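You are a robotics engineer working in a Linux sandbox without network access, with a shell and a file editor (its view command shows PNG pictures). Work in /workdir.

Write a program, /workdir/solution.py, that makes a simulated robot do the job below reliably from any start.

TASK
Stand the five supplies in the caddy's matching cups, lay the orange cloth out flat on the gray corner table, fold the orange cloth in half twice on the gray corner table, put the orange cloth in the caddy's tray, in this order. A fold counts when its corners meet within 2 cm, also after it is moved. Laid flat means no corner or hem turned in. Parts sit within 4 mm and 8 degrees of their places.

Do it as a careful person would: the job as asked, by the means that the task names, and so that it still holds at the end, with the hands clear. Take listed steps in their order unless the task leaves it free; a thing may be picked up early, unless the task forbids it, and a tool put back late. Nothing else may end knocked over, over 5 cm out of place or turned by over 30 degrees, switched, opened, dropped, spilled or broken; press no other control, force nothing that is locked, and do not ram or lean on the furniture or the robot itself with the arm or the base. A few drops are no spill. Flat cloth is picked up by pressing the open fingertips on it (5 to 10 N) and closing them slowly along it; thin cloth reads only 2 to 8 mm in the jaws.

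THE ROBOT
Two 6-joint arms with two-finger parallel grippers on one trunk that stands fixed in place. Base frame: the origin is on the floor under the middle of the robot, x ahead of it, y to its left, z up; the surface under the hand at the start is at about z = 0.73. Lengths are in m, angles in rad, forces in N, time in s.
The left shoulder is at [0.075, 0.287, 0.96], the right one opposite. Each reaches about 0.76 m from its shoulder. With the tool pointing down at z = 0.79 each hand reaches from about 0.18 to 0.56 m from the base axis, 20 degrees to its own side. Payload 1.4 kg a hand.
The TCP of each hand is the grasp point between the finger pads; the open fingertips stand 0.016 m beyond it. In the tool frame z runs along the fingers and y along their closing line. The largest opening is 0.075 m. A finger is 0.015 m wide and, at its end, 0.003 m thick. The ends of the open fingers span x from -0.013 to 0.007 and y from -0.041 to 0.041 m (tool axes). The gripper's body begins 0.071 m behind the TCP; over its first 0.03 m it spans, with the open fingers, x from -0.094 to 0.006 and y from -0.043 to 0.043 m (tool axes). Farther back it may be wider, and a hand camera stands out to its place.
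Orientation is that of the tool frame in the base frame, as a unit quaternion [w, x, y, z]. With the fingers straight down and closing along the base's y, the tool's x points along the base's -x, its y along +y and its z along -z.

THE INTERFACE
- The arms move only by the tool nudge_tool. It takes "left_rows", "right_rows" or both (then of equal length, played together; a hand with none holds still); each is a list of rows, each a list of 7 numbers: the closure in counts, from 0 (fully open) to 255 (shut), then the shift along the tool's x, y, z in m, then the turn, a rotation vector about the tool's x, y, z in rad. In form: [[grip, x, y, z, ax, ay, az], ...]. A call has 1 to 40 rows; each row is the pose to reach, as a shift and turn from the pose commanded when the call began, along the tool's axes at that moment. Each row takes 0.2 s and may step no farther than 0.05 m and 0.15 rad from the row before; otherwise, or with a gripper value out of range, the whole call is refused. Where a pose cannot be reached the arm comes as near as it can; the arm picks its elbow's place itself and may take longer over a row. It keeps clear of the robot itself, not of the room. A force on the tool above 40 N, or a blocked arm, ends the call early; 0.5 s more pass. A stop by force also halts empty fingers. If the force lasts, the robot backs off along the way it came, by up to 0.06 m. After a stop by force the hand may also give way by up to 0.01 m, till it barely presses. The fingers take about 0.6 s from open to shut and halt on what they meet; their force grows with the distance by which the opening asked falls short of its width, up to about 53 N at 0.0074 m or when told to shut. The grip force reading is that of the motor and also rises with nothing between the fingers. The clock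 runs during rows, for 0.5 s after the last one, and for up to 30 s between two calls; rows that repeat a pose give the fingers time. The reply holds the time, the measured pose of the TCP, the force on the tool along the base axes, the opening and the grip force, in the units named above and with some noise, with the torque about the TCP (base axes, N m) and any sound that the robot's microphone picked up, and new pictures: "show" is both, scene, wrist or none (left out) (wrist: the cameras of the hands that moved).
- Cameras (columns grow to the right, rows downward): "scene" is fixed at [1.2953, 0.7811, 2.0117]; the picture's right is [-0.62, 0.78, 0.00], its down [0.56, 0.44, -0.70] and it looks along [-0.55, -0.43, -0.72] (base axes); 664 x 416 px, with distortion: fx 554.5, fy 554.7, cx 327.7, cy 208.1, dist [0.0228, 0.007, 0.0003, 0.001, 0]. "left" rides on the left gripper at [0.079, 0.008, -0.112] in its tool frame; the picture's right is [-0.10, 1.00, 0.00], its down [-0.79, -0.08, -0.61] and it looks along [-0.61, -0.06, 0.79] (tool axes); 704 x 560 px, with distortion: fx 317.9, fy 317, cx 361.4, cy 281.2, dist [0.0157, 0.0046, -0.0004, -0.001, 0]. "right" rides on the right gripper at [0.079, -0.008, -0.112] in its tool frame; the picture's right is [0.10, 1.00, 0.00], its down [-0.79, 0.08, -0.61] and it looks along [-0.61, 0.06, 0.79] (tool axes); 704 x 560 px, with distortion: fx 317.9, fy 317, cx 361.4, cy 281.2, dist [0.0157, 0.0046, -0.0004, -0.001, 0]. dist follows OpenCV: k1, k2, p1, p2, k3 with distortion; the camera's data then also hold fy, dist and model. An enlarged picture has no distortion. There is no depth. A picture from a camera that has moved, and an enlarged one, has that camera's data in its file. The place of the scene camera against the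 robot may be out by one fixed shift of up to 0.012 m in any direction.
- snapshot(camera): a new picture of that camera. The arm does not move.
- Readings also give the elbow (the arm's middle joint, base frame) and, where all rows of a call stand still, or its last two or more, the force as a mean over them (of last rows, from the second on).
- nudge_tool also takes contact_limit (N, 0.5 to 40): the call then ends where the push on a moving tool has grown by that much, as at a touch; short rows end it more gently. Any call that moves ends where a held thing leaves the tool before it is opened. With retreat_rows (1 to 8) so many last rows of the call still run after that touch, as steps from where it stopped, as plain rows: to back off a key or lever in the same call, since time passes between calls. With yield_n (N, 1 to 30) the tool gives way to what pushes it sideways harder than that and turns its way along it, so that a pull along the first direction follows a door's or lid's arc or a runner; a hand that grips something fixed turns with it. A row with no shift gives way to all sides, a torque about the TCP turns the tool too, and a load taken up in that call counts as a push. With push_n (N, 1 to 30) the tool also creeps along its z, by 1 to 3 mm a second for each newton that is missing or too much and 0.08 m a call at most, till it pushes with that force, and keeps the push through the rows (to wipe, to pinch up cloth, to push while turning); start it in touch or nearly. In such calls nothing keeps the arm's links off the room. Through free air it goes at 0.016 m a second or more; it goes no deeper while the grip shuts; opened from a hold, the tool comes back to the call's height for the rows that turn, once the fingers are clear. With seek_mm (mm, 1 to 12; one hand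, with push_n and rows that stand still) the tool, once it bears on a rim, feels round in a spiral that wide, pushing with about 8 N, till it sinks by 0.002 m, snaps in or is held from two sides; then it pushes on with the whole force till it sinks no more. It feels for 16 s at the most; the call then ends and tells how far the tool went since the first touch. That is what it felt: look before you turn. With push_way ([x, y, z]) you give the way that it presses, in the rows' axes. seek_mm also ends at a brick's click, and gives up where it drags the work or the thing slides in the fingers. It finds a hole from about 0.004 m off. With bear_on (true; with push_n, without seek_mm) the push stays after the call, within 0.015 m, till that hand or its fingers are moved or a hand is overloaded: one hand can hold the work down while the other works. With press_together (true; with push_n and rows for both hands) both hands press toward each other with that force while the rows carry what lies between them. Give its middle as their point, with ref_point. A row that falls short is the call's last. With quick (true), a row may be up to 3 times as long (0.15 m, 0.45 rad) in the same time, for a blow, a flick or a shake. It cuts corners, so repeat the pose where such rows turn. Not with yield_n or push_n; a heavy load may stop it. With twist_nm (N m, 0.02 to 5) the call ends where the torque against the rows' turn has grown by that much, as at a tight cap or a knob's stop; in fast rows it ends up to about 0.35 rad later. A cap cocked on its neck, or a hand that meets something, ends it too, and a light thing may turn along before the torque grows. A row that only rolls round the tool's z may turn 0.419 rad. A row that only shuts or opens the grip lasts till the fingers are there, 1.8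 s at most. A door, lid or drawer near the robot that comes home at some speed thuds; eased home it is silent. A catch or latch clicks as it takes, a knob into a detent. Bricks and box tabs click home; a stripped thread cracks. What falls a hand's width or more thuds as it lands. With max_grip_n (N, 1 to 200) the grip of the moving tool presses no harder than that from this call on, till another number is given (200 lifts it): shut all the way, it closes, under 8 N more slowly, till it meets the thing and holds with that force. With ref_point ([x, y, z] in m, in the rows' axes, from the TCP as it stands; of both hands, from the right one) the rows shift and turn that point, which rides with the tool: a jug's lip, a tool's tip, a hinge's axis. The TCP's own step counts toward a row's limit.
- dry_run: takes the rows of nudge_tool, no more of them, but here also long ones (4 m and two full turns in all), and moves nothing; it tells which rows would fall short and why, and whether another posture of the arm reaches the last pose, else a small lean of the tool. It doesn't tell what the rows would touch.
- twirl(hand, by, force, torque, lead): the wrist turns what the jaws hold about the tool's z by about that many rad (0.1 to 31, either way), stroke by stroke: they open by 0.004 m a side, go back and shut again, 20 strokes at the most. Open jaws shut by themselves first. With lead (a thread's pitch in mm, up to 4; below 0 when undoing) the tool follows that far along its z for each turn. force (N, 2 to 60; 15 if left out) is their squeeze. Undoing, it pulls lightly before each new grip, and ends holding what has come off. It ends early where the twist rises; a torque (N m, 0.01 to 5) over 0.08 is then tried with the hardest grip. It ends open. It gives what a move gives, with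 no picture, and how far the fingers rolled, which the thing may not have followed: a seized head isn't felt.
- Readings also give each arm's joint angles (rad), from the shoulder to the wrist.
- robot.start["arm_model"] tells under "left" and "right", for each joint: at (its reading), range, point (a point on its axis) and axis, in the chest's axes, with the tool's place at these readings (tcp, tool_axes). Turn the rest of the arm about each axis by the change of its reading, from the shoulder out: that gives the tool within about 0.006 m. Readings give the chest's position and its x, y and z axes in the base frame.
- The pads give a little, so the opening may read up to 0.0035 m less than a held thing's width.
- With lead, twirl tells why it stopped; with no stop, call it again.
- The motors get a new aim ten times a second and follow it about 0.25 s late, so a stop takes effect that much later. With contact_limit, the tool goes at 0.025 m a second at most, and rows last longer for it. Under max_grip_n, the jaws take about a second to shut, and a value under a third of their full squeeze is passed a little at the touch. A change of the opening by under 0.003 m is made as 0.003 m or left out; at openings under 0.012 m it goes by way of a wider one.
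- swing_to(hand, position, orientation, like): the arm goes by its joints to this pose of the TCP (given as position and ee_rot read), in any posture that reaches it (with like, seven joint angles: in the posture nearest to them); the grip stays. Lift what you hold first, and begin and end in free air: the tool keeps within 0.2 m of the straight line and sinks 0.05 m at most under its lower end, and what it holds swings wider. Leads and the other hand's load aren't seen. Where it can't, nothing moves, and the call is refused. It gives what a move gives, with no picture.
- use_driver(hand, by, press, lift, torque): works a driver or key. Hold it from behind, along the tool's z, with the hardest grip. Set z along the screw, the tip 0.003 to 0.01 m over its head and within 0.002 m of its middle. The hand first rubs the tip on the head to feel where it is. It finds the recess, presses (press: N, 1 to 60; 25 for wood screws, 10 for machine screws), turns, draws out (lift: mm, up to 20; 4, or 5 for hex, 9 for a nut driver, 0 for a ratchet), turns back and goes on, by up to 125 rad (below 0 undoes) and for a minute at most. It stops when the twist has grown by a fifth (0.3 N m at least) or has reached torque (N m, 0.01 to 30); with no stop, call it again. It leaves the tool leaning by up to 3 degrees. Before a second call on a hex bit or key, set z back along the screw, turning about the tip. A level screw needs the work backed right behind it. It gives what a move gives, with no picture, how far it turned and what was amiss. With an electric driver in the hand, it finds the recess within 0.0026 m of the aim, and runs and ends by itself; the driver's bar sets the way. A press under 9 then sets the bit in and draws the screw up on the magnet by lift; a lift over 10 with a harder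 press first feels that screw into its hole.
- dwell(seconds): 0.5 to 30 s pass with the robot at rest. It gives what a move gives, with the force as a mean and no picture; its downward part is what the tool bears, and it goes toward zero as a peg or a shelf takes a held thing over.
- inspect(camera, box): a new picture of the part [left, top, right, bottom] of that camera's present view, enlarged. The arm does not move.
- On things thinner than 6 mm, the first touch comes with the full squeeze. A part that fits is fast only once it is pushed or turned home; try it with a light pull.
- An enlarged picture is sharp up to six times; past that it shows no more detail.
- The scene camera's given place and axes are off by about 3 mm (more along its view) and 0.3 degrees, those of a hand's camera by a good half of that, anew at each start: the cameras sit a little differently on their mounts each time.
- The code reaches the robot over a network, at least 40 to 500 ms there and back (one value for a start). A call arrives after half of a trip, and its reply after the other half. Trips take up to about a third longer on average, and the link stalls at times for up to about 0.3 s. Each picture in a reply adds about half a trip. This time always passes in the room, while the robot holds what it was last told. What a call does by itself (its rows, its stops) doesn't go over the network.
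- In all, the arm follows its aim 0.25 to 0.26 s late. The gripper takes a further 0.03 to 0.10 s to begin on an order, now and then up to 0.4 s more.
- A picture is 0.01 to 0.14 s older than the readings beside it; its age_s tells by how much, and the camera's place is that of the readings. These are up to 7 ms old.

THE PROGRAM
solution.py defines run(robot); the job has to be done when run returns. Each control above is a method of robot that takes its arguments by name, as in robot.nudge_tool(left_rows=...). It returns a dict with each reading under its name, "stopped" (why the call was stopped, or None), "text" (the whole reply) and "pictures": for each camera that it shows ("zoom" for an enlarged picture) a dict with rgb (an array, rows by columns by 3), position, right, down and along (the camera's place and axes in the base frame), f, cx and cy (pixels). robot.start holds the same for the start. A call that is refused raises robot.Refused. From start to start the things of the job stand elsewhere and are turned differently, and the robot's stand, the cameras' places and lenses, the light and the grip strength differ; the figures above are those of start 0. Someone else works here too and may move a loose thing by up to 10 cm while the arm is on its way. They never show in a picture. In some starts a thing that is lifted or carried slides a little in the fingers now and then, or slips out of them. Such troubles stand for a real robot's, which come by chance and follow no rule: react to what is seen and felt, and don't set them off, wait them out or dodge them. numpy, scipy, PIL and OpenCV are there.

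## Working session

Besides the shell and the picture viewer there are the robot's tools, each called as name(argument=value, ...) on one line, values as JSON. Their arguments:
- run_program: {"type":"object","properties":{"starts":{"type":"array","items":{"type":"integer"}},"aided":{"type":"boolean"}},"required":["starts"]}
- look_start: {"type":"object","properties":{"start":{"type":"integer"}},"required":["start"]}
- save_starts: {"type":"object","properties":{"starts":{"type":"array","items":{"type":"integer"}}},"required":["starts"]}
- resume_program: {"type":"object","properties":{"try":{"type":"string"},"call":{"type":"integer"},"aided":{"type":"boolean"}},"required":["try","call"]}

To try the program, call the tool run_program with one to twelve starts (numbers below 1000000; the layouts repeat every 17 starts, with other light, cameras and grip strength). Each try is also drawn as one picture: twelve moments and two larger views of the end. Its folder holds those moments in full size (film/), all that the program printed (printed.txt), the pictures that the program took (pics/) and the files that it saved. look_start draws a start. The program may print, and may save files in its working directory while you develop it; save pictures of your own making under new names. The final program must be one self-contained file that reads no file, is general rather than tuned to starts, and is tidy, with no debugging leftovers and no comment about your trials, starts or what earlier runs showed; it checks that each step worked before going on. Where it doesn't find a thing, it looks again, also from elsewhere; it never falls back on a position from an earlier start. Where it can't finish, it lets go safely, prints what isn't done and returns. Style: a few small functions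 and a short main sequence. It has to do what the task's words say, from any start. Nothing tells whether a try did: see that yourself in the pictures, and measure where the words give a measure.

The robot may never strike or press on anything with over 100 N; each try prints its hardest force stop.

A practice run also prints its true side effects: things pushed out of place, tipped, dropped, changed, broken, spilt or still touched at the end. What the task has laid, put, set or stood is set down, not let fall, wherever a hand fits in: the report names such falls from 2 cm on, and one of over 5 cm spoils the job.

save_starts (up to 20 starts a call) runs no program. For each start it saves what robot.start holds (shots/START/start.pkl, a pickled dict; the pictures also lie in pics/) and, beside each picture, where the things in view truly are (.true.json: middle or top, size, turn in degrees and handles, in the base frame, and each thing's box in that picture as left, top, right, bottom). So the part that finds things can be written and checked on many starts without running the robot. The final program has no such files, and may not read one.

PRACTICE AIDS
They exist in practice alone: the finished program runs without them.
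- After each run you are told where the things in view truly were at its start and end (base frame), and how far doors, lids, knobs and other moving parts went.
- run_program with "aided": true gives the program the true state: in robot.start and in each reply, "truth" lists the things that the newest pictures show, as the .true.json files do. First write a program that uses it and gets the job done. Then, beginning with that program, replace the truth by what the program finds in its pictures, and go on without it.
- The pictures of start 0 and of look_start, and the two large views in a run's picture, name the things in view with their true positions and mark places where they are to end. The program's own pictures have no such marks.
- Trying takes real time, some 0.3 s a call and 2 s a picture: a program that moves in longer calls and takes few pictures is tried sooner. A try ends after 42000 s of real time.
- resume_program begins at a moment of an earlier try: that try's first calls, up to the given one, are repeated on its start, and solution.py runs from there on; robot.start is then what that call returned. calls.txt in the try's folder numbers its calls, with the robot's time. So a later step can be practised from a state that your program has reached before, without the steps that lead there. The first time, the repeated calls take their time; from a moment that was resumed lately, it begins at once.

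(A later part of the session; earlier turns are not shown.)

```bash
cd /workdir; cat src/e_see.py src/f_cloth.py; cat dev/dbg.py dev/sup.py
```

```text
# ---------------------------------------------------------------- seeing the cloth

CLOTH_CELL = .002


def orange_at(view, points):
    """Whether the view shows cloth at the points; it looks paler the more aslant it is seen."""
    return sample(view.colour('orange'), view.project(points)) > .1 + .45 * unit(view.eye - points)[..., 2]


class Outline:
    """The cloth as the views show it from above. Its corners go round from the near right one to the near left one."""

    def __init__(self, views, z=TABLE + .002):
        grid = plane(z, CLOTH_CELL, (.1, -.45), (.9, .8))
        seen = sum(sample(view.free, view.project(grid)) for view in views)
        orange = sum(orange_at(view, grid) * 1. for view in views) > .49 * np.maximum(seen, 1)
        _, labels, stats, _ = cv2.connectedComponentsWithStats(cv2.erode(np.uint8(orange), np.ones((5, 5))))
        mask = orange & (cv2.dilate(np.uint8(labels == 1 + np.argmax(np.r_[stats[1:, 4], 0])), np.ones((9, 9))) > 0)
        self.points, self.area = grid[mask], mask.sum() * CLOTH_CELL ** 2
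        self.whole = self.area > .003 and (seen[cv2.dilate(np.uint8(mask), np.ones((5, 5))) > 0] > 0).all()
        if self.area > .003:
            middle, _, angle = cv2.minAreaRect(np.float32(self.points[:, :2]))
            self.middle, self.yaw = level(middle, z), np.radians((angle + 45) % 90 - 45)
            self.corners = np.array([self.points[np.argmax(self.points @ way(self.yaw + k * np.pi / 4))] for k in (-3, -1, 1, 3)])
            depth = cv2.distanceTransform(np.uint8(mask), cv2.DIST_L2, 5) * CLOTH_CELL
            self.inner = grid[depth > min(.045, .7 * depth.max())]
            self.sides = norm(np.roll(self.corners, -1, 0) - self.corners)


def see_cloth(rig, point):
    """Looks down at the cloth with the left hand, from more places if need be, till all its outline has been seen."""
    arm, views = rig.left, []
    arm.opening = 0
    for swing, shift in (-.9, 0), (.3, 0), (-.6, -.15), (0, .1), (-1.2, 0), (0, -.3):
        aim = level(point, TABLE) + [0, shift, 0]
        heading = heading_of(aim - arm.shoulder)
        if visit(rig, arm, (look_at(aim, heading + swing * less, tilt, distance, .42)
                            for distance in (.45, .4) for less in (1, .6) for tilt in (.1, .3, -.1, .5, .7))):
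            views.append(rig.look(arm))
            cloth = Outline(views)
            if cloth.whole:
                return cloth
            if cloth.area > .003:
                point = cloth.points.mean(0) - [0, shift, 0]
    raise Failed('the cloth was not found')


def corner_in(view, near, outward):
    """The cloth's corner that points `outward` near the given point, as this view shows it; or None."""
    grid = level(near, 0) + plane(TABLE + .003, .001, (-.05, -.05), (.05, .05))
    points = grid[cv2.morphologyEx(np.uint8(orange_at(view, grid)), cv2.MORPH_OPEN, np.ones((3, 3))) > 0]
    if len(points) < 100:
        return None
    corner = points[np.argsort(points @ outward)[-4:]].mean(0)
    clear = sample(view.free, view.project(corner + .002 * outward)[None])[0] and abs(corner - near)[:2].max() < .047
    return corner if clear else None


# ---------------------------------------------------------------- handling the cloth

SIDE = .302
INSET = .012
FACING = .6


def fingertip(pose):
    return pose[0] + pose[1] @ [np.clip(-.05 * pose[1][2, 0] - .004, -.013, .005), 0, FINGERTIP]


def tip_at(point, axes, height=0.):
    """The pose that has the fingertips so far above this point of the table."""
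    return level(point, TABLE + height) - fingertip((0, axes)), axes


def stance(room, arm, point, heading, tilt, height=0., twist=.45):
    """The pose with the fingertips over the point that is clear and in reach, with as little more twist and tilt as may be."""
    options = itertools.product(np.arange(-8, 9) * .15, np.arange(0, .86 + 1.5 * height - tilt, .07))
    for swing, more in sorted(options, key=lambda option: abs(option[0]) + .8 * option[1]):
        pose = tip_at(point, hand_axes(heading + swing, tilt + more), height)
        x, _, z = pose[0] + pose[1] @ CAMERA
        if abs(swing) < twist + .01 and (x > .205 or z > .9) and room.gap(pose) > .008:
            if arm.reaches(raised(pose, .01)):
                return pose
    raise Failed('the cloth is out of reach')


def slide_path(rig, cloth, middle, yaw):
    """The left hand's poses that drag the cloth to this place, from a spot where friction also turns it aright."""
    arm, room, shift, spin = rig.left, Room(rig, FULL_OPENING), level(middle - cloth.middle, 0), yaw - cloth.yaw
    pull, offsets = turn(-spin / 2 * UP) @ unit(shift), cloth.inner - cloth.middle
    aside = np.clip(norm(cloth.points - cloth.middle).mean() ** 2 * spin / norm(shift), -.1, .1)
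    for less, lead in (1, .07), (1, 0), (.6, 0), (.3, -.05), (0, .1):
        offset = offsets[np.argmin(abs(offsets @ np.cross(pull, UP) - less * aside) + .3 * abs(offsets @ pull - lead))]
        heading, path = heading_of(cloth.middle + offset + shift / 2 - arm.shoulder) - spin / 2, []
        with contextlib.suppress(Failed):
            for share in np.linspace(0, 1.05, 5):
                chord = share * np.sinc(share * spin / 2 / np.pi) / np.sinc(spin / 2 / np.pi) * turn((share - 1) * spin / 2 * UP) @ shift
                path.append(stance(room, arm, cloth.middle + chord + turn(share * spin * UP) @ offset, heading + share * spin, 0))
            return path
    raise Failed('the cloth is out of reach')


def slide(rig, cloth, middle, yaw):
    """Drags the cloth to this place under the left hand's open fingertips."""
    arm, path = rig.left, slide_path(rig, cloth, middle, yaw)
    arm.opening = FULL_OPENING
    rig.move({arm: arm.route(raised(path[0], .02), TABLE + .12)})
    rig.settle({arm: raised(path[0], .006)}, .004, 2)
    rig.move({arm: path[:1]}, step=.004)
    pressing = dict(push_n=5, push_way=(-UP @ arm.pose[1]).tolist())
    rig.play({arm: [arm.reading] * 4}, **pressing)
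    rig.move({arm: [raised(pose, fingertip(arm.pose)[2] - TABLE) for pose in path[1:]]}, step=.012, **pressing)
    rig.move({arm: [raised(arm.pose, .03), arm.leaned(raised(arm.pose, .1))]}, step=.02)


class Hold:
    """Hands on a line across the cloth: in line if there is room for that, else leaning toward each other."""

    def __init__(self, rig, arms, spots, heading):
        self.rig, self.arms, self.room = rig, arms, Room(rig, .04)
        self.spots, self.heading, self.span = spots, heading, norm(spots[-1] - spots[0])
        self.styles = ((0, 0),) if len(arms) == 1 else ((0, .3), (0, .1)) if self.span > .2 else ((0, FACING), (np.pi, FACING))

    def poses(self, points, heading, height, twist):
        return [stance(self.room, arm, point, heading + back, tilt, height, twist)
                for arm, point, (back, tilt) in zip(self.arms, points, self.styles)]

    def carrying(self, middle, heading, height):
        half = max(self.span / 2 - .002, 0) * way(heading)
        return self.poses((middle - half, middle + half), heading, height, 1.2)

    def move(self, stops, **options):
        return self.rig.move(dict(zip(self.arms, map(list, zip(*stops)))), **options)

    def approach(self):
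        """Brings the open hands near the spots, drawn back along the fingers."""
        self.axes = [axes for _, axes in self.poses(self.spots, self.heading, 0, .45)]
        for arm in self.arms:
            arm.opening = .04
        near = [spot - .08 * axes[:, 2] for spot, axes in zip(self.spots, self.axes)]
        self.move([self.poses(near, self.heading, height, 1.2) for height in (.19, .07)], step=.04)

    def edges(self, lengths):
        """For each hand, the corners that it sees at these distances before and behind its spot."""
        ahead, found = way(self.heading - np.pi / 2), []
        for arm, spot, out in zip(self.arms, self.spots, (-way(self.heading), way(self.heading))):
            view = self.rig.look(arm)
            found.append([corner_in(view, spot + INSET * out + length * ahead, unit(out + np.sign(length) * ahead)) for length in lengths])
        return found

    def pinch(self, opening, force):
        """Presses the open fingertips on the spots, closes them slowly and lifts a little."""
        rig = self.rig
        above = lambda height: [tip_at(spot, axes, height) for spot, axes in zip(self.spots, self.axes)]
        for arm in self.arms:
            arm.opening = opening
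        self.move([above(.025), above(.012)], step=.02)
        rig.settle(dict(zip(self.arms, above(.009))), .0025, 4)
        self.move([above(0)], step=.004)
        rig.press(self.arms, force)
        rig.set_fingers(self.arms, 0, int(opening / .005), max_grip_n=200)
        rig.set_fingers(self.arms, 0, 2)
        rig.press(self.arms, -force)
        self.move([[tip_at(fingertip(arm.pose), axes, .03) for arm, axes in zip(self.arms, self.axes)]], step=.012)

    def lay(self, end, heading, onward, run_up, floor=0., length=.147):
        """Lifts the cloth till it hangs and trails it down, toward `onward`, so that the hands come to rest round `end`."""
        middle, start, hang = np.mean(self.spots, 0), end - (length + run_up) * onward, length + .033 + 5 * floor
        stops = [self.carrying(middle, self.heading, height) for height in (hang / 2, hang)]
        stops += [self.carrying(middle + share * (start - middle), self.heading + share * (heading - self.heading), hang)
                  for share in (.25, .5, .75, 1, 1)]
        down = [self.carrying(end - share * length * onward, heading, floor + .008 + share * (length - .02)) for share in (1, .57, .14, 0)]
        self.move(stops, step=.025)
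        self.move(down, step=.015)
        self.rig.settle(dict(zip(self.arms, self.carrying(end, heading, floor + .005))), .004, 1)

    def release(self, shift):
        self.rig.set_fingers(self.arms, .025, 4)
        poses = [(arm.pose[0] + shift, arm.pose[1]) for arm in self.arms]
        self.move([[arm.leaned(raised(pose, up)) for arm, pose in zip(self.arms, poses)] for up in (.004, .08)], step=.015)


def caddy_left(rig):
    origin, axes = rig.caddy
    return (origin + box((-PLATE[0], PLATE[0]), (-PLATE[1], PLATE[1]), [0]) @ axes.T)[:, 1].max()

# ---- dev helpers
import os,pickle,time
np.set_printoptions(suppress=True,precision=3,linewidth=200)
START=int(os.getcwd().split('start')[-1]) if 'start' in os.getcwd() else 0
DBG=dict(n=0)
def tr(r,name): return next((t for t in r.get('truth',[]) if t['name']==name),None)
def zoom(rig,c,rad,name):
    robot=rig.robot
    if 's' not in DBG: DBG['s']=robot.start['pictures']['scene'] if 'scene' in robot.start.get('pictures',{}) else robot.snapshot(camera='scene')['pictures']['scene']
    p=DBG['s']; d=np.array(c)-p['position']; z=d@p['along']; u=np.array([p['f']*(d@p['right'])/z+p['cx'],p['f']*(d@p['down'])/z+p['cy']]); w=rad*p['f']/z
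    H,W=p['rgb'].shape[:2]; u=np.clip(u,[w*1.3,w*.82],[W-1-w*1.3,H-1-w*.82])
    r=robot.inspect(camera='scene',box=[int(b) for b in(u[0]-w*1.3,u[1]-w*.82,u[0]+w*1.3,u[1]+w*.82)])
    DBG['n']+=1; cv2.imwrite('z%02d_%s.jpg'%(DBG['n'],name),r['pictures']['zoom']['rgb'][...,::-1]); return r
def keep(view,name):
    DBG['n']+=1; cv2.imwrite('z%02d_%s.jpg'%(DBG['n'],name),view.rgb[...,::-1])
def gaps(r):
    t=tr(r,'orange cloth')
    if not t: return None
    C=np.array(t['own_corners']); return [int(1e3*norm(C[i]-C[j])) for i,j in((0,1),(2,3),(1,2),(0,3),(0,2),(1,3))]
_call=Rig.play
def _logged(self,tracks,opening=None,**k):
    r=_call(self,tracks,opening,**k); k.update({a.side+'_rows':t for a,t in tracks.items()}); DBG['c']=DBG.get('c',0)+1; DBG['r']=r
    opts={a:(len(b) if a.endswith('rows') else np.round(b,2).tolist() if isinstance(b,list) else b) for a,b in k.items()}
    extra={a:b for a,b in r.items() if not a.startswith(('left','right','chest','stopped in')) and a not in('t','text','truth','pictures','stopped')}
    with open('trace.txt','a') as f:
        print(DBG['c'],r['t'],opts,*[f"| {a.side[0]} {a.pose[0]} q{a.q.round(2)} w{a.width} F{r[a.side+'_wrist_force']}" for a in self.arms if a.side+'_rows' in k],[l for l in r['text'].split('\n') if not l.startswith(('left_','right_','chest','t:','truth')) and 'png' not in l and 'joints allow' not in l and l] or '',file=f)
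    #with open('texts.txt','a') as f: print(DBG['c'],[l for l in r['text'].split('\n') if not l.startswith(('left_','right_','chest','t:','truth'))],'\n',file=f)
    if r['t']>DBG.get('cap',400): raise TimeUp()
    return r
class TimeUp(Exception): pass
Rig.play=_logged
def dump(view,tag,**k):
    d={a:b for a,b in view.__dict__.items() if a not in('maps','free','whole','rgb','arm')}
    with open('views.pkl','ab') as f: pickle.dump(dict(tag=tag,t=DBG['r']['t'],view=d|dict(arm=view.arm.__dict__),jpg=cv2.imencode('.jpg',view.rgb,[cv2.IMWRITE_JPEG_QUALITY,95])[1],whole=cv2.imencode('.png',view.whole)[1],truth=DBG['r'].get('truth'),**k),f)
NAMES=dict(white='alcohol bottle',purple='glue stick',yellow='grease jar',red='needle tube',blue='oil bottle')
mm=lambda v:np.round(np.array(v)*1e3).astype(int).tolist()
m1=lambda v:np.round(np.array(v)*1e3,1).tolist()
def log(*a):
    with open('log.txt','a') as f: print('%.0f'%DBG['r']['t'],*[str(x).replace(', ',',') for x in a],file=f)
def wrap(name,show,owner=None):
    f=getattr(owner,name) if owner else globals()[name]
    def g(*a,**k):
        r=f(*a,**k); log(name,show(r,*a,**k)); return r
    setattr(owner,name,g) if owner else globals().__setitem__(name,g)
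_look=Rig.look
def _l(self,arm):
    v=_look(self,arm); DBG['v']=v; DBG.setdefault('T',{}).update({t['name']:t for t in DBG['r'].get('truth') or []})
    dump(v,'look',state=self.state.copy(),cov=self.cov.copy(),done=[s.done for s in self.supplies],arms=[dict(a.__dict__) for a in self.arms]); return v
Rig.look=_l
_allows=Rig.allows
def _a(self,paths):
    rows={arm.side+'_rows':arm.rows(arm.readings_for(poses)) for arm,poses in paths.items()}
    try: t=self.robot.dry_run(**rows)['text']
    except self.robot.Refused as e: t='fall short refused '+str(e)
    if 'fall short' in t:
        with open('dry.txt','a') as f: print(DBG['r']['t'],[(a.side,len(p),p[-1][0]) for a,p in paths.items()],t[:130].replace('\n',' '),file=f)
    return 'fall short' not in t
Rig.allows=_a

def _reg(r,rig,s,held0,**k):
    held,c=r; place=in_room(twisted(rig.right.pose,c),held); t=DBG['T'].get(s.name); k=DBG['T'].get('green caddy'); o=''
    if t and k:
        C=(level(k['centre'],TABLE),turn(np.radians(k['yaw'])*UP)); o=f"err{mm(place[:3]-s.in_cup(rig.caddy)[:3]-(t['centre']-s.in_cup(C)[:3]))} tilt {np.degrees(np.arccos(place[5])):.0f}/{t['tilt']}"
    return f"{s.colour} held{mm(held[:3])} {np.degrees(np.arctan2(-held[3],-held[5])):.0f} corr{mm(c[:3])} off{mm(place[:3]-s.half*place[3:]-s.in_cup(rig.caddy)[:3]+s.half*UP)} m{DBG['m']} {o}"
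_fit=Supply.fit
def _f(self,*a): r=_fit(self,*a); DBG['m']=r[1].round(1).tolist(); return r
Supply.fit=_f
_steer=Landing.steer
def _s(self,*shifts): _steer(self,*shifts); DBG.setdefault('st',[]).append(('W' if len(shifts[0])==2 else '')+','.join(map(str,mm(self.off)))+'/%.0f'%self.arm.push)
Landing.steer=_s
wrap('aim',lambda r,l,h:(len(DBG.get('st',[])),DBG.pop('st',[0])[-1:]),Landing); wrap('enter',lambda r,l:(bool(r),' '.join(DBG.pop('st',[]))),Landing); wrap('rest',lambda r,l:' '.join(DBG.pop('st',[])),Landing)
wrap('regard',_reg); wrap('take',lambda r,rig,s,g,o:(s.colour,r is not None and mm(r[:3]),rig.right.width)); wrap('put',lambda r,rig,s,h,g,*a:(s.colour,g,bool(s.done)))
wrap('survey',lambda r,rig,*a:[(s.colour,s.place is not None and int(s.place[5]>.9)) for s in rig.supplies if not s.done]); wrap('check_cups',lambda r,rig:[bool(s.done) for s in rig.supplies])
def begin(robot):
    rig=Rig(robot); rig.set_fingers(rig.arms,0); park(rig,*rig.arms)
    for arm in rig.arms: calibrate(rig,arm); park(rig,arm)
    return rig
def run_supplies(robot):
    rig=begin(robot)
    try: stand_supplies(rig)
    except Failed as e: print(e)
    park(rig,rig.right)
```

```bash
cd /workdir; cat dev/base19.py dev/base21.py dev/base23.py dev/exp23.py; cat dev/bld.sh dev/mk.sh dev/state.py; sed -n 1,30p dev/base20.py
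```

```text
def show_cloth(rig,cloth,name): log(name,'sides',mm(cloth.sides),'mid',mm(cloth.middle[:2]),'yaw %.0f'%np.degrees(cloth.yaw))
_mv=Hold.move
def _m(self,stops,**k):
    st=_mv(self,stops,**k)
    if st: log('MOVE',st[:70])
    return st
Hold.move=_m
def place_cloth(rig,cloth,goal,yaw,within,name):
    for _ in range(2):
        if norm((cloth.middle-goal)[:2])<within and abs(cloth.yaw-yaw)<.17: break
        slide(rig,cloth,goal,yaw); cloth=see_cloth(rig,goal)
    return cloth
def corners(rig,name,c,rad=.15):
    t=tr(zoom(rig,c,rad,name),'orange cloth'); DBG['C']=np.array(t['own_corners']) if t else DBG['C']; DBG['top']=t and mm(t['top_z']-TABLE); return DBG['C']
def pairs(rig,name,c):
    C=corners(rig,name,c,.17); log(name,[mm((C[i]-C[j])[:2]) for i,j in((1,2),(0,3))],'top',DBG['top']); return C
def show(rig,name,c,R=np.eye(3)):
    C=corners(rig,name,c,.11); m=C.mean(0); m[2]=TABLE; log(name,'=%d'%(1e3*max(norm(a-b) for a in C for b in C)),[mm((C[i]-m)@R) for i in(0,3,1,2)],'top',DBG['top']); return C
D=np.radians; YY=np.array([0,1.,0])
class Grip(Hold):
    stretch=0
    def carrying(s,middle,heading,height):
        half=(s.span/2+s.stretch)*way(heading); return s.poses((middle-half,middle+half),heading,height,1.2)
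    def pinch(s,opening,force,turns=((0,1),)):
        rig=s.rig; above=lambda h,I=(0,1):{s.arms[i]:tip_at(s.spots[i],s.axes[i],h) for i in I}; go=lambda hs,I,**k:rig.move({s.arms[i]:[above(h)[s.arms[i]] for h in hs] for i in I},**k)
        for I in turns:
            arms=[s.arms[i] for i in I]
            for i in I: s.arms[i].opening=opening[i]
            go((.035,.016),I,step=.02); rig.settle(above(.012,I),.0025,4)
            if len(I)==1: rig.look(arms[0])
            note=[go((0,),I,step=.004) or '']
            for _ in range(4):
                rig.press(arms,force); note.append([round(a.push) for a in arms])
                if not _: note.append([mm(fingertip(s.arms[i].pose)-level(s.spots[i],TABLE)) for i in I])
                r=rig.set_fingers(arms,0,1,max_grip_n=25); note.append(m1([a.width for a in arms]))
                if not r['stopped']: rig.press(arms,-force); break
                note.append('STOP')
                for a in arms: a.opening=max(a.width-.004,0)
            rig.set_fingers(arms,0,2,max_grip_n=200); log(' pinch',*note,m1([a.width for a in arms]))
        s.spots=[fingertip(a.pose) for a in s.arms]; s.span=norm((s.spots[0]-s.spots[-1])[:2]); s.room=Room(rig,.025); go((.03,),(0,1),step=.012)
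    def pitched(s,middle,height,angles,heading=np.pi/2):
        half=(s.span/2+s.stretch)*way(heading); s.got=[]; out=[]
        for arm,point,axes,angle in zip(s.arms,(middle-half,middle+half),s.axes,angles):
            for less in np.arange(1,-.01,-.05):
                pose=tip_at(point,arm.leaned(tip_at(point,turn(less*angle*YY)@axes,height))[1],height); x,_,z=pose[0]+pose[1]@CAMERA
                if arm.reaches(pose,.08) and s.room.gap(pose)>.004 and (x>.205 or z>.89): break
            else: log('no pose',arm.side,mm(point),mm(height)); raise Failed('pitched')
            out.append(pose); s.got.append(round(np.degrees(turn_of(pose[1]@axes.T)[1])))
        return out
    def lay(s,end,heading,onward,run_up,floor,length,roll=0):
        rig=s.rig; middle,start,hang=np.mean(s.spots,0),end-(length+run_up)*onward,length+.033+8*floor
        at=(lambda p,H,h,t:s.pitched(p,h,[t*roll]*2,H)) if roll else (lambda p,H,h,t:s.carrying(p,H,h))
        stops=[s.carrying(middle,s.heading,h) for h in(hang/2,hang)]+[s.carrying(middle+t*(start-middle),s.heading+t*(heading-s.heading),hang) for t in(.25,.5,.75,1,1)]
        down=[at(end-t*length*onward,heading,floor+.012+t*(length-.024),r) for t,r in((1,0),(.57,.2),(.14,.8),(0,1))]
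        s.move(stops,step=.025); s.onward=onward
        s.move(down,step=.015); rig.settle(dict(zip(s.arms,at(end,heading,floor+(.009 if roll else .005),1))),.004,1); s.ends=[fingertip(a.pose) for a in s.arms]
    def let_go(s,opening,slip):
        rig=s.rig; now=[a.pose for a in s.arms]; rig.set_fingers(s.arms,opening,3)
        if slip: s.move([[a.leaned((p+slip*s.onward+.002*UP,ax)) for a,(p,ax) in zip(s.arms,now)]],step=.005)
        rig.set_fingers(s.arms,.028,2); s.move([[a.leaned((a.pose[0]-.03*a.pose[1][:,2]+up*UP,a.pose[1])) for a in s.arms] for up in(.003,.06)],step=.015); park(rig,*s.arms)
def drape(rig,cloth,inset,end,roll,slip):
    C=cloth.corners; ahead=unit(C[1]-C[0]+C[2]-C[3]); v=np.cross(UP,ahead); a=(C[0]+C[1])/2; b=(C[2]+C[3])/2
    h=Grip(rig,(rig.right,rig.left),[a+.012*v,b-inset*v],heading_of(v)); h.stretch=-.0005; h.approach()
    for i,arm in enumerate(h.arms):
        view=rig.look(arm); pair,out=((C[3],C[2]),v) if i else((C[0],C[1]),-v); e=[corner_in(view,c,unit(out+k*ahead)) for c,k in zip(pair,(-1,1))]
        if e[0] is not None and e[1] is not None: h.spots[i]=(e[0]+e[1])/2-(.012,inset)[i]*out
        h.spots[i]=h.spots[i]-.001*ahead
    T0=corners(rig,'flat',cloth.middle,.2); h.pinch((.04,.04),8); [rig.look(a) for a in h.arms]; T=corners(rig,'drawn',cloth.middle,.2); log(' drawn',mm((T-T0)[[1,2,0,3]]@ahead))
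    h.lay(end,np.pi/2,way(0),.04,0,.147,roll); log(' rolled',h.got); h.let_go(*slip); pairs(rig,'fold1',end-[.07,0,0]); return h
def turned(rig,cloth,goal,spin):
    slide(rig,cloth,goal,spin); return see_cloth(rig,goal)
def to_strip(rig,x,inset,roll,slip):
    for s in rig.supplies: s.done=True
    cloth=see_cloth(rig,[.5,.33]); y0=np.clip(caddy_left(rig)+.085,.09,.155)
    cloth=place_cloth(rig,cloth,np.array([.41,y0+.14,TABLE]),0,.035,'slid'); park(rig,rig.left)
    drape(rig,cloth,inset,np.array([.41,y0+.135,TABLE]),roll,slip)
    cloth=see_cloth(rig,[.35,y0+.135]); show_cloth(rig,cloth,'one'); goal=np.array([x,y0+.077,TABLE]); cloth=turned(rig,cloth,goal,-np.pi/2)
    if cloth.sides[0]<.2: raise Failed('not turned')
    cloth=place_cloth(rig,cloth,goal,0,.025,'slid'); park(rig,rig.left); return cloth,y0
def from_above(rig,arm,point,heading):
    visit(rig,arm,(look_at(point,heading,tilt,.27,.25) for tilt in(.05,.2,.35,.5,.65))); return rig.look(arm)
def mv(rig,paths,**k):
    st=rig.move(paths,**k)
    if st: log('MOVE',st[:90])
def ends(rig,cloth,depth,loop):
    C=cloth.corners; ex=unit(C[1]-C[0]+C[2]-C[3]); ey=np.cross(UP,ex); T=corners(rig,'before',C[3],.1); rig.left.opening=0
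    e=corner_in(from_above(rig,rig.left,C[3],heading_of(ex)-D(45)),C[3],-unit(ex-ey)); note=[e is not None and mm((e-C[3])[:2])]; e=C[3] if e is None else e
    note+=[[mm((t-e)[:2]) for t in T[[0,3,1,2]] if norm(t-e)<.08],'width',mm((e-C[0])@ey)]; f=C[0]+ey*np.clip((e-C[0])@ey-.152,-.004,.012)
    rig.move({rig.left:[rig.left.leaned(tip_at(e+[0,.07,0],hand_axes(heading_of(ex)-D(55),.7),.16))]})
    h=Grip(rig,(rig.right,rig.left),[f+loop*(ex+ey),e+depth*(ex-ey)],heading_of(ey)); h.styles=[(D(55)-np.pi/2,.75),(-D(45)-np.pi/2,.75)]; h.stretch=-.0015; h.approach()
    log(' seen',*note); h.pinch((.056,.055),8); h.depth=depth; return h
def flip(rig,h,short,release):
    A,B=[1,2],[0,3]; C=corners(rig,'up',h.spots[1],.12); f=fingertip(rig.left.pose); log('up',[mm(C[i]-f) for i in A],'span',mm(h.span)); [rig.look(a) for a in h.arms]
    mid=np.mean(h.spots,0); at=lambda m,z,t:h.pitched(m,z,(t*D(60),t*D(65))); X=lambda x:np.array([x,mid[1],TABLE]); h.onward=way(0)
    h.move([at(X(mid[0]),.08,.2),at(X(.28),.13,.3),at(X(.255),.15,.45),at(X(.255),.15,.45),at(X(.30),.135,.6)],step=.02)
    C=corners(rig,'apex',X(.4),.15); b=C[B].mean(0); [rig.look(a) for a in h.arms]; end=level(b,TABLE)-[h.depth+short,h.depth+h.span/2+h.stretch,0]
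    h.move([at(end-[.095,0,0],.105,.85),at(end-[.045,0,0],.06,1),at(end-[.012,0,0],.025,1)],step=.015); rig.settle(dict(zip(h.arms,at(end,.016,1))),.003,3); h.move([at(end,.012,1)],step=.005)
    C=corners(rig,'down',b,.1); log('down',h.got,'B',mm(b[:2]),'A',[mm(C[i]-b) for i in A],'B',[mm((C[i]-b)[:2]) for i in B])
    h.let_go(*release); return end-[.05,0,0]
def near_edge(cloth):
    ahead=way(cloth.yaw); aside=np.cross(UP,ahead); u,v=(cloth.points-cloth.middle)@ahead,(cloth.points-cloth.middle)@aside; bins=np.arange(-.05,.051,.01)
    slope,offset=np.polyfit(bins,[u[abs(v-b)<.003].min() for b in bins],1); near=u-offset-slope*v<.025
    return [cloth.middle+(offset+slope*e)*ahead+e*aside for e in(v[near].min(),v[near].max())]
def sense(arm): return -np.sign(arm.shoulder[1])
def jaw_axes(arm,yaw,slope,swing=.61):
    s=sense(arm); return turn(yaw*UP)@turn([0,slope,0])@turn(s*swing*UP)@np.array([[0,0,1],[-s,0,0],[0,-s,0]])
def jaw_tip(arm,opening): return np.array([.005,sense(arm)*(opening/2+.003),FINGERTIP])
def tip_of(arm): return arm.pose[0]+arm.pose[1]@jaw_tip(arm,arm.width)
def jaw_at(room,arm,point,height,yaw,slope,opening):
    for swing,more in itertools.product((.61,.52,.7,.43),[0]+sorted(np.arange(.55,1.65,.07)-slope,key=abs)):
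        axes=jaw_axes(arm,yaw,slope+more,swing); pose=level(point,TABLE+height)-axes@jaw_tip(arm,opening),axes; x,_,z=(pose[0]+np.array([CAMERA,[0,0,-.15]])@axes.T).T
        if ((x>.205)|(z>.9)).all() and room.gap(raised(pose,.003))>0 and arm.reaches(pose,.05): DBG['g'+arm.side[0]]=round(np.degrees(slope+more)); return pose
    log('no jaw pose',arm.side,mm(point[:2]),mm(height),round(np.degrees(yaw))); raise Failed('jaw')
class Clamp:
    OPEN=.05
    def __init__(s,rig,cloth,slope,depth,inset,grip,press,tag):
        s.rig,s.slope,s.depth,s.grip,s.press,s.tag=rig,slope,depth,grip,press,tag; R,L=s.arms=rig.right,rig.left; r,l=near_edge(cloth); aside=unit(l-r); s.yaw=heading_of(aside)-np.pi/2; s.ahead=way(s.yaw); s.room=Room(rig,s.OPEN)
        log(' nose',mm(r[:2]),mm(l[:2]),'len',mm(((cloth.points-r)@s.ahead).max())); s.C0=corners(rig,tag+'0',cloth.middle,.12)
        pin=stance(s.room,L,l-.04*aside+.075*s.ahead,s.yaw-np.pi/2,.6,.006); L.opening=.03
        mv(rig,{L:L.route(raised(pin,.03),TABLE+.14)},step=.045); rig.settle({L:raised(pin,.008)},.004,2); mv(rig,{L:[pin]},step=.004); rig.press([L],4)
        s.scoop(R,r+inset*aside,True); rig.press([L],-4); mv(rig,{L:[raised(L.pose,.025),raised(L.pose,.06)]},step=.02)
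        s.scoop(L,l-inset*aside,False); s.room=Room(rig,.02); tips=[tip_of(a) for a in s.arms]; s.mid=np.mean(tips,0); s.span=norm((tips[1]-tips[0])[:2]); s.yaw=heading_of(tips[1]-tips[0])-np.pi/2; s.twist=heading_of(s.ahead)-s.yaw
    def scoop(s,arm,nose,first):
        rig=s.rig; at=lambda d,h,w=s.OPEN:jaw_at(s.room,arm,nose+d*s.ahead,h,s.yaw,s.slope,w); arm.opening=s.OPEN; other=rig.left if first else rig.right
        mv(rig,{arm:arm.route(at(-.03,.04),TABLE+.16) if first else [at(-.03,.06),at(-.03,.04)]},step=.04); rig.settle({arm:at(-.02,.007)},.003,3); rig.look(arm); mv(rig,{arm:[at(-.018,0)]},step=.004)
        if s.press: opts=dict(push_n=s.press,push_way=(-UP@arm.pose[1]).tolist()); rig.play({arm:[arm.reading]*3},**opts)
        else: opts={}; rig.press([arm],2.5)
        h=tip_of(arm)[2]-TABLE; mv(rig,{arm:[at(s.depth,h)]},step=.005,**opts); t=tip_of(arm); f=round(arm.push); rig.look(arm); first and rig.look(other); C=corners(rig,s.tag+'in',nose,.07)
        if not s.press: rig.press([arm],-2.5)
        d=(t-nose)@s.ahead; rig.play({arm:arm.readings_for([at(d+k*.0006,h+.002*k,w) for k,w in enumerate((.05,.042,.034,.026,.018),1)])},.018); r=rig.set_fingers([arm],0,1,max_grip_n=s.grip); rig.set_fingers([arm],0,2)
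        rig.look(arm); corners(rig,s.tag+'shut',nose,.07); log(' scoop',arm.side[0],DBG['g'+arm.side[0]],'h',mm(h),'tip',mm(t-level(nose,TABLE)),f,'moved',mm((C-s.C0).mean(0)[:2]),'w',m1(arm.width),mm(tip_of(arm)-level(nose,TABLE)),r['stopped'] and 'STOP' or '')
    def poses(s,mid,height,yaw,slope,opening=.004):
        return [jaw_at(s.room,a,mid-sense(a)*(s.span/2-.0005)*way(yaw+np.pi/2),height,yaw+s.twist,slope,opening) for a in s.arms]
    def move(s,stops,**k): mv(s.rig,dict(zip(s.arms,map(list,zip(*stops)))),**k)
    def lay(s,nose,yaw,floor,run_up,steep,last):
        rig=s.rig; ahead=way(yaw); length=.151-s.depth; end=nose+s.depth*ahead; start=end+(length+run_up)*ahead; hang=length+.03+8*floor
        s.move([s.poses(s.mid+.03*s.ahead,hang/2,s.yaw,(s.slope+steep)/2),s.poses(s.mid+.06*s.ahead,hang,s.yaw,steep)]+[s.poses(s.mid+.06*s.ahead+t*(start-s.mid-.06*s.ahead),hang,s.yaw+t*(yaw-s.yaw),steep) for t in(.25,.5,.75,1,1)],step=.02)
        C=corners(rig,s.tag+'hang',level(start,TABLE+.08),.14); log(' hang',DBG['gr'],DBG['gl'],m1([a.width for a in s.arms]),[mm((c-tip_of(rig.left))@turn(yaw*UP)) for c in C[[0,3,1,2]]]); [rig.look(a) for a in s.arms]
        s.move([s.poses(end+t*length*ahead,floor+.012+t*(length-.024),yaw,last+t*(steep-last)) for t in(1,.57,.14,0)],step=.015); rig.settle(dict(zip(s.arms,s.poses(end,floor+.006,yaw,last))),.004,1)
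        show(rig,s.tag+'held',nose+.075*ahead,turn(yaw*UP)); s.out=-ahead; log(' laid',DBG['gr'],DBG['gl'])
    def let_go(s,rise):
        rig=s.rig; now=[(tip_of(a),a.pose[1]) for a in s.arms]; at=lambda d,w:[(p+d*(s.out+rise*UP)-ax@jaw_tip(a,w),ax) for a,(p,ax) in zip(s.arms,now)]
        rig.play({a:a.readings_for([at(0,w)[i] for w in(.014,.024,.034)]) for i,a in enumerate(s.arms)},.034); s.move([at(.03,.034)],step=.005)
        s.move([[a.leaned((a.pose[0]+.008*s.out+up*UP,a.pose[1])) for a in s.arms] for up in(.02,.13)],step=.03); s.move([[a.leaned((level(a.pose[0],.93)+[.03,-.05*sense(a),0],hand_axes(sense(a)*.9,.4))) for a in s.arms]],step=.04); park(rig,*s.arms)
def scoop_spot(rig,y,slope):
    room=Room(rig,.05)
    for dy,x in sorted(itertools.product(np.arange(0,.17,.02),(.505,.48,.53,.455)),key=lambda o:o[0]+.5*abs(o[1]-.505)):
        goal=np.array([x,y+dy,TABLE])
        with contextlib.suppress(Failed):
            if all(norm(jaw_at(room,a,goal+turn(.1*UP)@[u,-sense(a)*v,0],0,.1+w,slope,.05)[1]-jaw_axes(a,.1+w,slope)).max()<.08 for a in rig.arms for u in(-.11,-.04) for v in(.04,.07) for w in(0,)): log('spot',mm(goal[:2]),mm(dy)); return goal
    log('no spot'); return np.array([.505,y,TABLE])
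def flat_axes(yaw,slope,swing,s): return turn(yaw*UP)@turn([0,slope,0])@turn(s*swing*UP)@np.array([[0,0,1],[-s,0,0],[0,-s,0]])
def flat_tip(s,opening): return np.array([.005,s*(opening/2+.003),FINGERTIP])
def flat_at(room,arm,point,height,yaw,slope,swing,s,opening=.002):
    for ds,more in sorted(itertools.product((0,.1,-.1,.2,-.2,.3),np.arange(-.91,.92,.07)),key=lambda o:3*abs(o[0])+abs(o[1])):
        if not .5<slope+more<1.65: continue
        axes=flat_axes(yaw,slope+more,swing+ds,s); pose=level(point,TABLE+height)-axes@flat_tip(s,opening),axes; x,_,z=(pose[0]+np.array([CAMERA,[0,0,-.15]])@axes.T).T
        if ((x>.205)|(z>.9)).all() and room.gap(raised(pose,.003))>0 and arm.reaches(pose,.05): DBG['g'+arm.side[0]]=round(np.degrees(slope+more)),round(np.degrees(swing+ds)); return pose
    log('no flat pose',arm.side,mm(point[:2]),mm(height)); raise Failed('flat')
def truth_now(): 
    t=tr(DBG['r'],'orange cloth'); return np.array(t['own_corners']) if t else None
def edge_spot(view,ends,out,inset):
    ahead=unit(ends[1]-ends[0]); e=[corner_in(view,c,unit(out+k*ahead)) for c,k in zip(ends,(-1,1))]; seen=all(c is not None for c in e); e=e if seen else ends
    mid=level((e[0]+e[1])/2,TABLE+.003); ahead=unit(level(e[1]-e[0],0)); out=unit(out-(out@ahead)*ahead); u=np.r_[-.045:-.024:.005,.025:.046:.005]
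    grid=mid+u[:,None,None]*ahead+np.arange(-.04,.05,.001)[:,None]*out; edge=np.median(orange_at(view,grid).sum(1))*.001-.04
    DBG['note'].append((mm(norm(e[0]-e[1])) if seen else None,mm(edge))); return mid+(np.clip(edge,-.03,.03)-inset)*out
class Fold:
    def __init__(s,rig,cloth,n):
        s.rig,s.n,s.arms,s.room=rig,n,(rig.right,rig.left),Room(rig,.05); C=cloth.corners; s.ahead=unit(C[1]-C[0]+C[2]-C[3]); v=np.cross(UP,s.ahead); s.yaw=heading_of(s.ahead)
        s.ends,s.outs=((C[0],C[1]),(C[3],C[2])),(-v,v); s.senses=(1,1 if n==1 else -1); s.insets=(.018,.018) if n==1 else(.021,.019); s.tilts=(.3,.3) if n==1 else(.6,.6)
        s.spots=[(a+b)/2-.018*o for (a,b),o in zip(s.ends,s.outs)]; s.axes=[s.stand(i,s.spots[i],0,.01)[1] for i in(0,1)]; s.drawn=0
    def stand(s,i,point,height,twist):
        for t in twist,.16,.46,1.2:
            with contextlib.suppress(Failed): return stance(s.room,s.arms[i],point,s.yaw+s.senses[i]*np.pi/2,s.tilts[i],height,t)
        raise Failed('stand')
    def move(s,stops,**k): mv(s.rig,dict(zip(s.arms,map(list,zip(*stops)))),**k)
    def hover(s,heights,I=(0,1)):
        for i in I: s.arms[i].opening=.04
        mv(s.rig,{s.arms[i]:[s.stand(i,s.spots[i]-.08*s.axes[i][:,2],h,.01) for h in heights] for i in I},step=.04)
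    def aim(s,i):
        DBG['note']=[]; (a,b),d=s.ends[i],s.drawn*s.ahead; s.spots[i]=edge_spot(s.rig.look(s.arms[i]),(a+d,b-d),s.outs[i],s.insets[i]); return DBG['note'][0]
    def nip(s,I,opening,force):
        rig=s.rig; arms=[s.arms[i] for i in I]; note=[s.aim(i) for i in I]; above=lambda h:{s.arms[i]:tip_at(s.spots[i],s.axes[i],h) for i in I}; go=lambda hs,**k:mv(rig,{a:[above(h)[a] for h in hs] for a in arms},**k)
        for a in arms: a.opening=opening
        go((.035,.018),step=.02); rig.settle(above(.014),.0025,4); go((0,),step=.004)
        for _ in range(3):
            rig.press(arms,force); note+=[[round(a.push) for a in arms],[mm((fingertip(s.arms[i].pose)-level(s.spots[i],TABLE))@turn(s.yaw*UP)) for i in I]]
            r=rig.set_fingers(arms,0,1,max_grip_n=25); note.append(m1([a.width for a in arms]))
            if not r['stopped']: rig.press(arms,-force); break
            note.append('STOP')
            for a in arms: a.opening=max(a.width-.004,0)
        rig.set_fingers(arms,0,2,max_grip_n=200); s.drawn=.012; rig.look(s.arms[1]); T=truth_now(); rig.look(s.arms[0]); T=truth_now() if T is None else T
        s.moved=((T-s.T0)@turn(s.yaw*UP))[[1,2,0,3] if s.n==1 else [0,1,3,2]]; log(' nip',''.join('RL'[i] for i in I),mm(opening),*note,'drawn',mm(s.moved[:,0]),mm(s.moved[:,1]))
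    def rise(s,i,height):
        a=s.arms[i]; target=tip_at(fingertip(a.pose),s.axes[i],height); mv(s.rig,{a:[target]},step=.012); s.rig.settle({a:target},.005,1)
    def good(s):
        total=s.moved[[0,2],0]-s.moved[[1,3],0]; return (total>.024).all() and (total<.056).all()
    def undo(s,opening):
        rig=s.rig; rig.press(s.arms,8); rig.set_fingers(s.arms,opening+.004,8); rig.press(s.arms,-8); s.move([[raised(a.pose,.035) for a in s.arms]],step=.012); s.drawn=0; s.hover((.07,))
        rig.look(s.arms[0]); T=truth_now(); log(' undone',mm((T-s.T0)@s.ahead))
    def pinch(s,tries):
        s.hover((.19,.07)); s.rig.look(s.arms[0]); s.T0=truth_now(); log(' tilts',[round(np.degrees(np.arcsin(-a[2,0]))) for a in s.axes],'twist',[round(np.degrees(np.arcsin(a[:,0]@s.ahead))) for a in s.axes],'yaw %.0f'%np.degrees(s.yaw),mm(s.spots[0][:2]))
        for count,(mode,first,second) in enumerate(tries):
            if mode=='S': s.nip((0,1),first,8)
            else:
                i=int(mode=='C'); s.nip((i,),first,8)
                if mode=='B': s.rise(0,.03)
                s.nip((1-i,),second,6)
            if s.good() or count==len(tries)-1: break
            if mode=='B': s.rise(0,0)
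            s.undo(first)
    def poses(s,m,z,w,slope):
        return [flat_at(s.room,a,m+k*(s.span/2-.0005)*way(w+np.pi/2),z,w+s.twist,slope,sw,e) for a,k,sw,e in zip(s.arms,(-1,1),s.swings,s.senses)]
    def state(s,name,c,rad):
        if s.n==2: return show(s.rig,name,c)
        T=corners(s.rig,name,c,rad); log(name,[mm(T[i]-T[j]) for i,j in((1,2),(0,3))],'top',DBG['top'])
    def lay(s,end,w,slope,steep):
        rig=s.rig; tips=[fingertip(a.pose) for a in s.arms]; s.span=norm((tips[1]-tips[0])[:2]); mid=np.mean(tips,0); yaw=heading_of(tips[1]-tips[0])-np.pi/2; s.twist=0; s.room=Room(rig,.02)
        s.swings=[np.arcsin(-ax[2,0]) for ax in s.axes]; X=s.X=way(w); length=.143; hang=.178; start=end+(length+.035)*X; at=s.poses
        s.move([at(mid,.09,yaw,D(85)),at(mid,hang,yaw,D(75))]+[at(mid+t*(start-mid),hang,yaw+t*(w-yaw),D(75)+t*(steep-D(75))) for t in(.33,.67,1,1)],step=.025)
        log(' hang',DBG['gr'],DBG['gl'],'span',mm(s.span),m1([a.width for a in s.arms])); s.state('hang%d'%s.n,level(start,TABLE+.08),.2); [rig.look(a) for a in s.arms]
        s.move([at(end+t*length*X,.01+t*(length-.024),w,slope+t*(steep-slope)) for t in(1,.57,.14,0)],step=.015); rig.settle(dict(zip(s.arms,at(end,.004,w,slope))),.004,1); s.tips=[fingertip(a.pose) for a in s.arms]
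        if s.n==2: log(' low',DBG['gr'],DBG['gl']); s.state('held2',end+.07*X,.2)
    def let_go(s,w,back,rise):
        rig=s.rig; now=[(a.pose[0]+a.pose[1]@flat_tip(e,a.width),a.pose[1],e) for a,e in zip(s.arms,s.senses)]; out=lambda d,w:[(p+d*(rise*UP-s.X)-ax@flat_tip(e,w),ax) for p,ax,e in now]
        rig.play({a:a.readings_for([out(0,w*k/3)[i] for k in(1,2,3)]) for i,a in enumerate(s.arms)},w); s.move([[a.leaned(p) for a,p in zip(s.arms,out(back,w))]],step=.005)
        s.move([[a.leaned((a.pose[0]+up*UP,turn(t*YY)@a.pose[1])) for a in s.arms] for up,t in((.02,0),(.11,.3))],step=.03)
        if s.n==2: s.move([[a.leaned((level(a.pose[0],.93)+[.03,-.05*sense(a),0],hand_axes(sense(a)*.9,.4))) for a in s.arms]],step=.04)
        park(rig,*s.arms); s.state('fold%d'%s.n,np.mean(s.tips,0)+.07*s.X,.17)
def drape(rig,cloth,n,tries,end,w,slope,release):
    f=Fold(rig,cloth,n); f.pinch(tries); f.lay(end,w,D(slope),D(55)); f.let_go(*release); f.ends=[p+.145*way(0) for p in f.tips]; return f
ORDER=(3,0,1,2)
def show(rig,name,c,R=np.eye(3)):
    C=corners(rig,name,c,.125); m=C.mean(0); m[2]=TABLE; log(name,'=%d/%d'%tuple(1e3*max(norm((a-b)[:n]) for a in C for b in C) for n in(3,2)),[mm((C[i]-m)@R) for i in ORDER],'top',DBG['top']); return C
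def to_strip(rig,tries):
    for s in rig.supplies: s.done=True
    cloth=see_cloth(rig,[.5,.33]); y0=max(caddy_left(rig)+.06,.085)
    cloth=place_cloth(rig,cloth,np.array([.40,y0+.135,TABLE]),-.15,.03,'slid'); park(rig,rig.left)
    drape(rig,cloth,1,tries,np.array([.385,y0+.14,TABLE]),0,40,(.024,.025,.3))
    cloth=see_cloth(rig,[.45,y0+.14]); show_cloth(rig,cloth,'one'); spin=D(86)-cloth.yaw; arm=.079*way(cloth.yaw+np.pi/2); goal=cloth.middle-arm+turn(spin*UP)@arm
    cloth=turned(rig,cloth,goal,D(86)); show_cloth(rig,cloth,'turned')
    if cloth.sides[0]<cloth.sides[1]: raise Failed('not turned')
    goal=np.array([.38,y0+.06,TABLE])
    if not(-.25<cloth.yaw<.1 and -.025<cloth.middle[0]-goal[0]<.035 and -.015<cloth.middle[1]-goal[1]<.035): cloth=turned(rig,cloth,goal,-.05); show_cloth(rig,cloth,'turned')
    park(rig,rig.left); pairs(rig,'strip',goal); return cloth,y0
def run_cloth(robot,k):
    rig=begin(robot); one=(('A',.04,.046),('S',.04,.04))[k%4==3]; two=(('A',.04,.046),('B',.04,.046),('C',.044,.046))[k%3]; wide=(.024,.04)[k//3%2]; depth=(.024,.03)[k//6]
    log('one',one[0],'two',two[0],'release',mm(wide),'depth',mm(depth))
    cloth,y0=to_strip(rig,[one,('A',.046,.05)]); end=np.array([.428,y0+.065,TABLE])
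    drape(rig,cloth,2,[two,('A',.057,.057),('C',.075,.075)],end,0,41,(wide,.03,.15))
    cloth=see_cloth(rig,end+[.07,0,0]); show_cloth(rig,cloth,'packet'); o,a=rig.caddy
    goal=scoop_spot(rig,cloth.middle[1],D(37))
    if goal[1]-cloth.middle[1]>.01: cloth=turned(rig,cloth,goal,.05)
    c=Clamp(rig,cloth,D(37),depth,.02,200,2,'a'); w=heading_of(a[:,1]); w=min(w,max(.03,w-.2))
    c.lay(o+a@[0,-.035,0]-.068*way(w),w,FLOOR,.015,D(55),D(52)); c.let_go(.6); show(rig,'tray',o+a@[0,-.035,0])
def run(robot):
    DBG['cap']=430
    try: run_cloth(robot,START//17)
    except (TimeUp,Failed) as e: print('ended',repr(e))
# usage: sh dev/bld.sh RUN_FOR_STATE EXPFILE
cd /workdir; sh dev/mk.sh; cat dev/prog.py dev/dbg.py dev/sup.py dev/base19.py dev/base20.py > solution.py; python dev/state.py $1 >> solution.py; cat $2 >> solution.py; python dev/lint.py solution.py
#!/bin/bash
cd /workdir; cat src/[a-z]_*.py > dev/prog.py
import sys,pickle,base64
f=open(f'/workdir/runs/{sys.argv[1]}/views.pkl','rb'); k=int(sys.argv[1].split('start')[1])
while 1:
    try: e=pickle.load(f)
    except EOFError: break
s=pickle.load(open(f'/workdir/shots/{k%17}/start.pkl','rb'))
print('STATE=%r'%base64.b64encode(pickle.dumps(dict(arm_model=s['arm_model'],state=e['state'].tolist(),cov=e['cov']))).decode())
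def from_above(rig,arm,point,heading):
    visit(rig,arm,(look_at(point,heading,tilt,.27,.25) for tilt in(.05,.2,.35,.5,.65))); return rig.look(arm)
def jaws(heading,elev,roll): return hand_axes(heading,np.pi/2-elev)@turn(roll*UP)
def blade(point,axes,opening,height):
    return level(point,TABLE+height)-axes@[-.004,-np.sign(axes[2,1])*(opening/2+.003)*min(1,3*abs(axes[2,1])),FINGERTIP],axes
def nip(pose): return pose[0]+pose[1]@[-.004,0,FINGERTIP]
def fits(room,arm,pose,gap=.003):
    x,_,z=pose[0]+pose[1]@CAMERA
    return (x>.205 or z>.89) and room.gap(pose)>gap and arm.reaches(pose,.06)
def flat_pose(room,arm,point,height,heading,roll,opening=0,elev=D(42)):
    opts=sorted(itertools.product(np.arange(-8,9)*.08,np.arange(-2,8)*.06,(1,.9,.8,.65)),key=lambda o:abs(o[0])+1.2*abs(o[1])+2*(1-o[2]))
    for sw,el,less in opts:
        pose=blade(point,jaws(heading+sw,elev+el,roll*less),opening,height)
        if fits(room,arm,pose): DBG['got']=[round(np.degrees(v)) for v in(heading+sw,elev+el,roll*less)]; return pose
    log('no flat pose',mm(point),mm(height),round(np.degrees(heading)),round(np.degrees(roll))); raise Failed('flat')
def mv(rig,stops,**k):
    st=rig.move({a:[s[i] for s in stops] for i,a in enumerate((rig.right,rig.left)) if stops[0][i] is not None},**k)
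    if st: log('MOVE',st[:90])
def near_corner(rig,i,name,c):
    C=corners(rig,name,c,.13); P=C[[np.linalg.norm((p-c)[:2])<.05 for p in C]]; return P if len(P) else level(c,TABLE)[None]
class Edge:
    """left hand gathers the near left corner, right hand clamps the near right corner flat"""
    def __init__(s,rig,cloth,inset=(.018,.02),lift=.095,depth=.013,entry=.048,truth=True):
        s.rig=rig; R,L=rig.right,rig.left; C=cloth.corners; ex=unit(C[1]-C[0]+C[2]-C[3]); ey=np.cross(UP,ex); H=heading_of(ex); s.room=room=Room(rig,.03); s.H=H
        L.opening=0; e=corner_in(from_above(rig,L,C[3],H-D(50)),C[3],unit(ey-ex)); log(' left corner',e is not None and mm((e-C[3])[:2])); e=C[3] if e is None else e
        g=Grip(rig,(L,),[e+depth*(ex-ey)],H-D(60)); g.styles=[(0,.75)]; g.approach(); spot=g.spots[0]; s.axes=ax=g.axes[0]
        L.opening=.056; mv(rig,[(None,tip_at(spot,ax,h)) for h in(.035,.016)],step=.02); rig.settle({L:tip_at(spot,ax,.012)},.0025,4); mv(rig,[(None,tip_at(spot,ax,0))],step=.004)
        rig.press([L],9); rig.set_fingers([L],0,1,max_grip_n=25); rig.press([L],-9); rig.set_fingers([L],0,2,max_grip_n=200); spot=fingertip(L.pose); log(' gather',m1(L.width),mm((spot-g.spots[0])[:2]))
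        a=level(C[0],TABLE); A0=near_corner(rig,0,'corner',a) if truth else a[None]
        R.opening=.06; at=lambda x,y,h,hd,w:flat_pose(room,R,a+x*ex+y*ey,h,H+D(hd),-np.pi/2,w)
```

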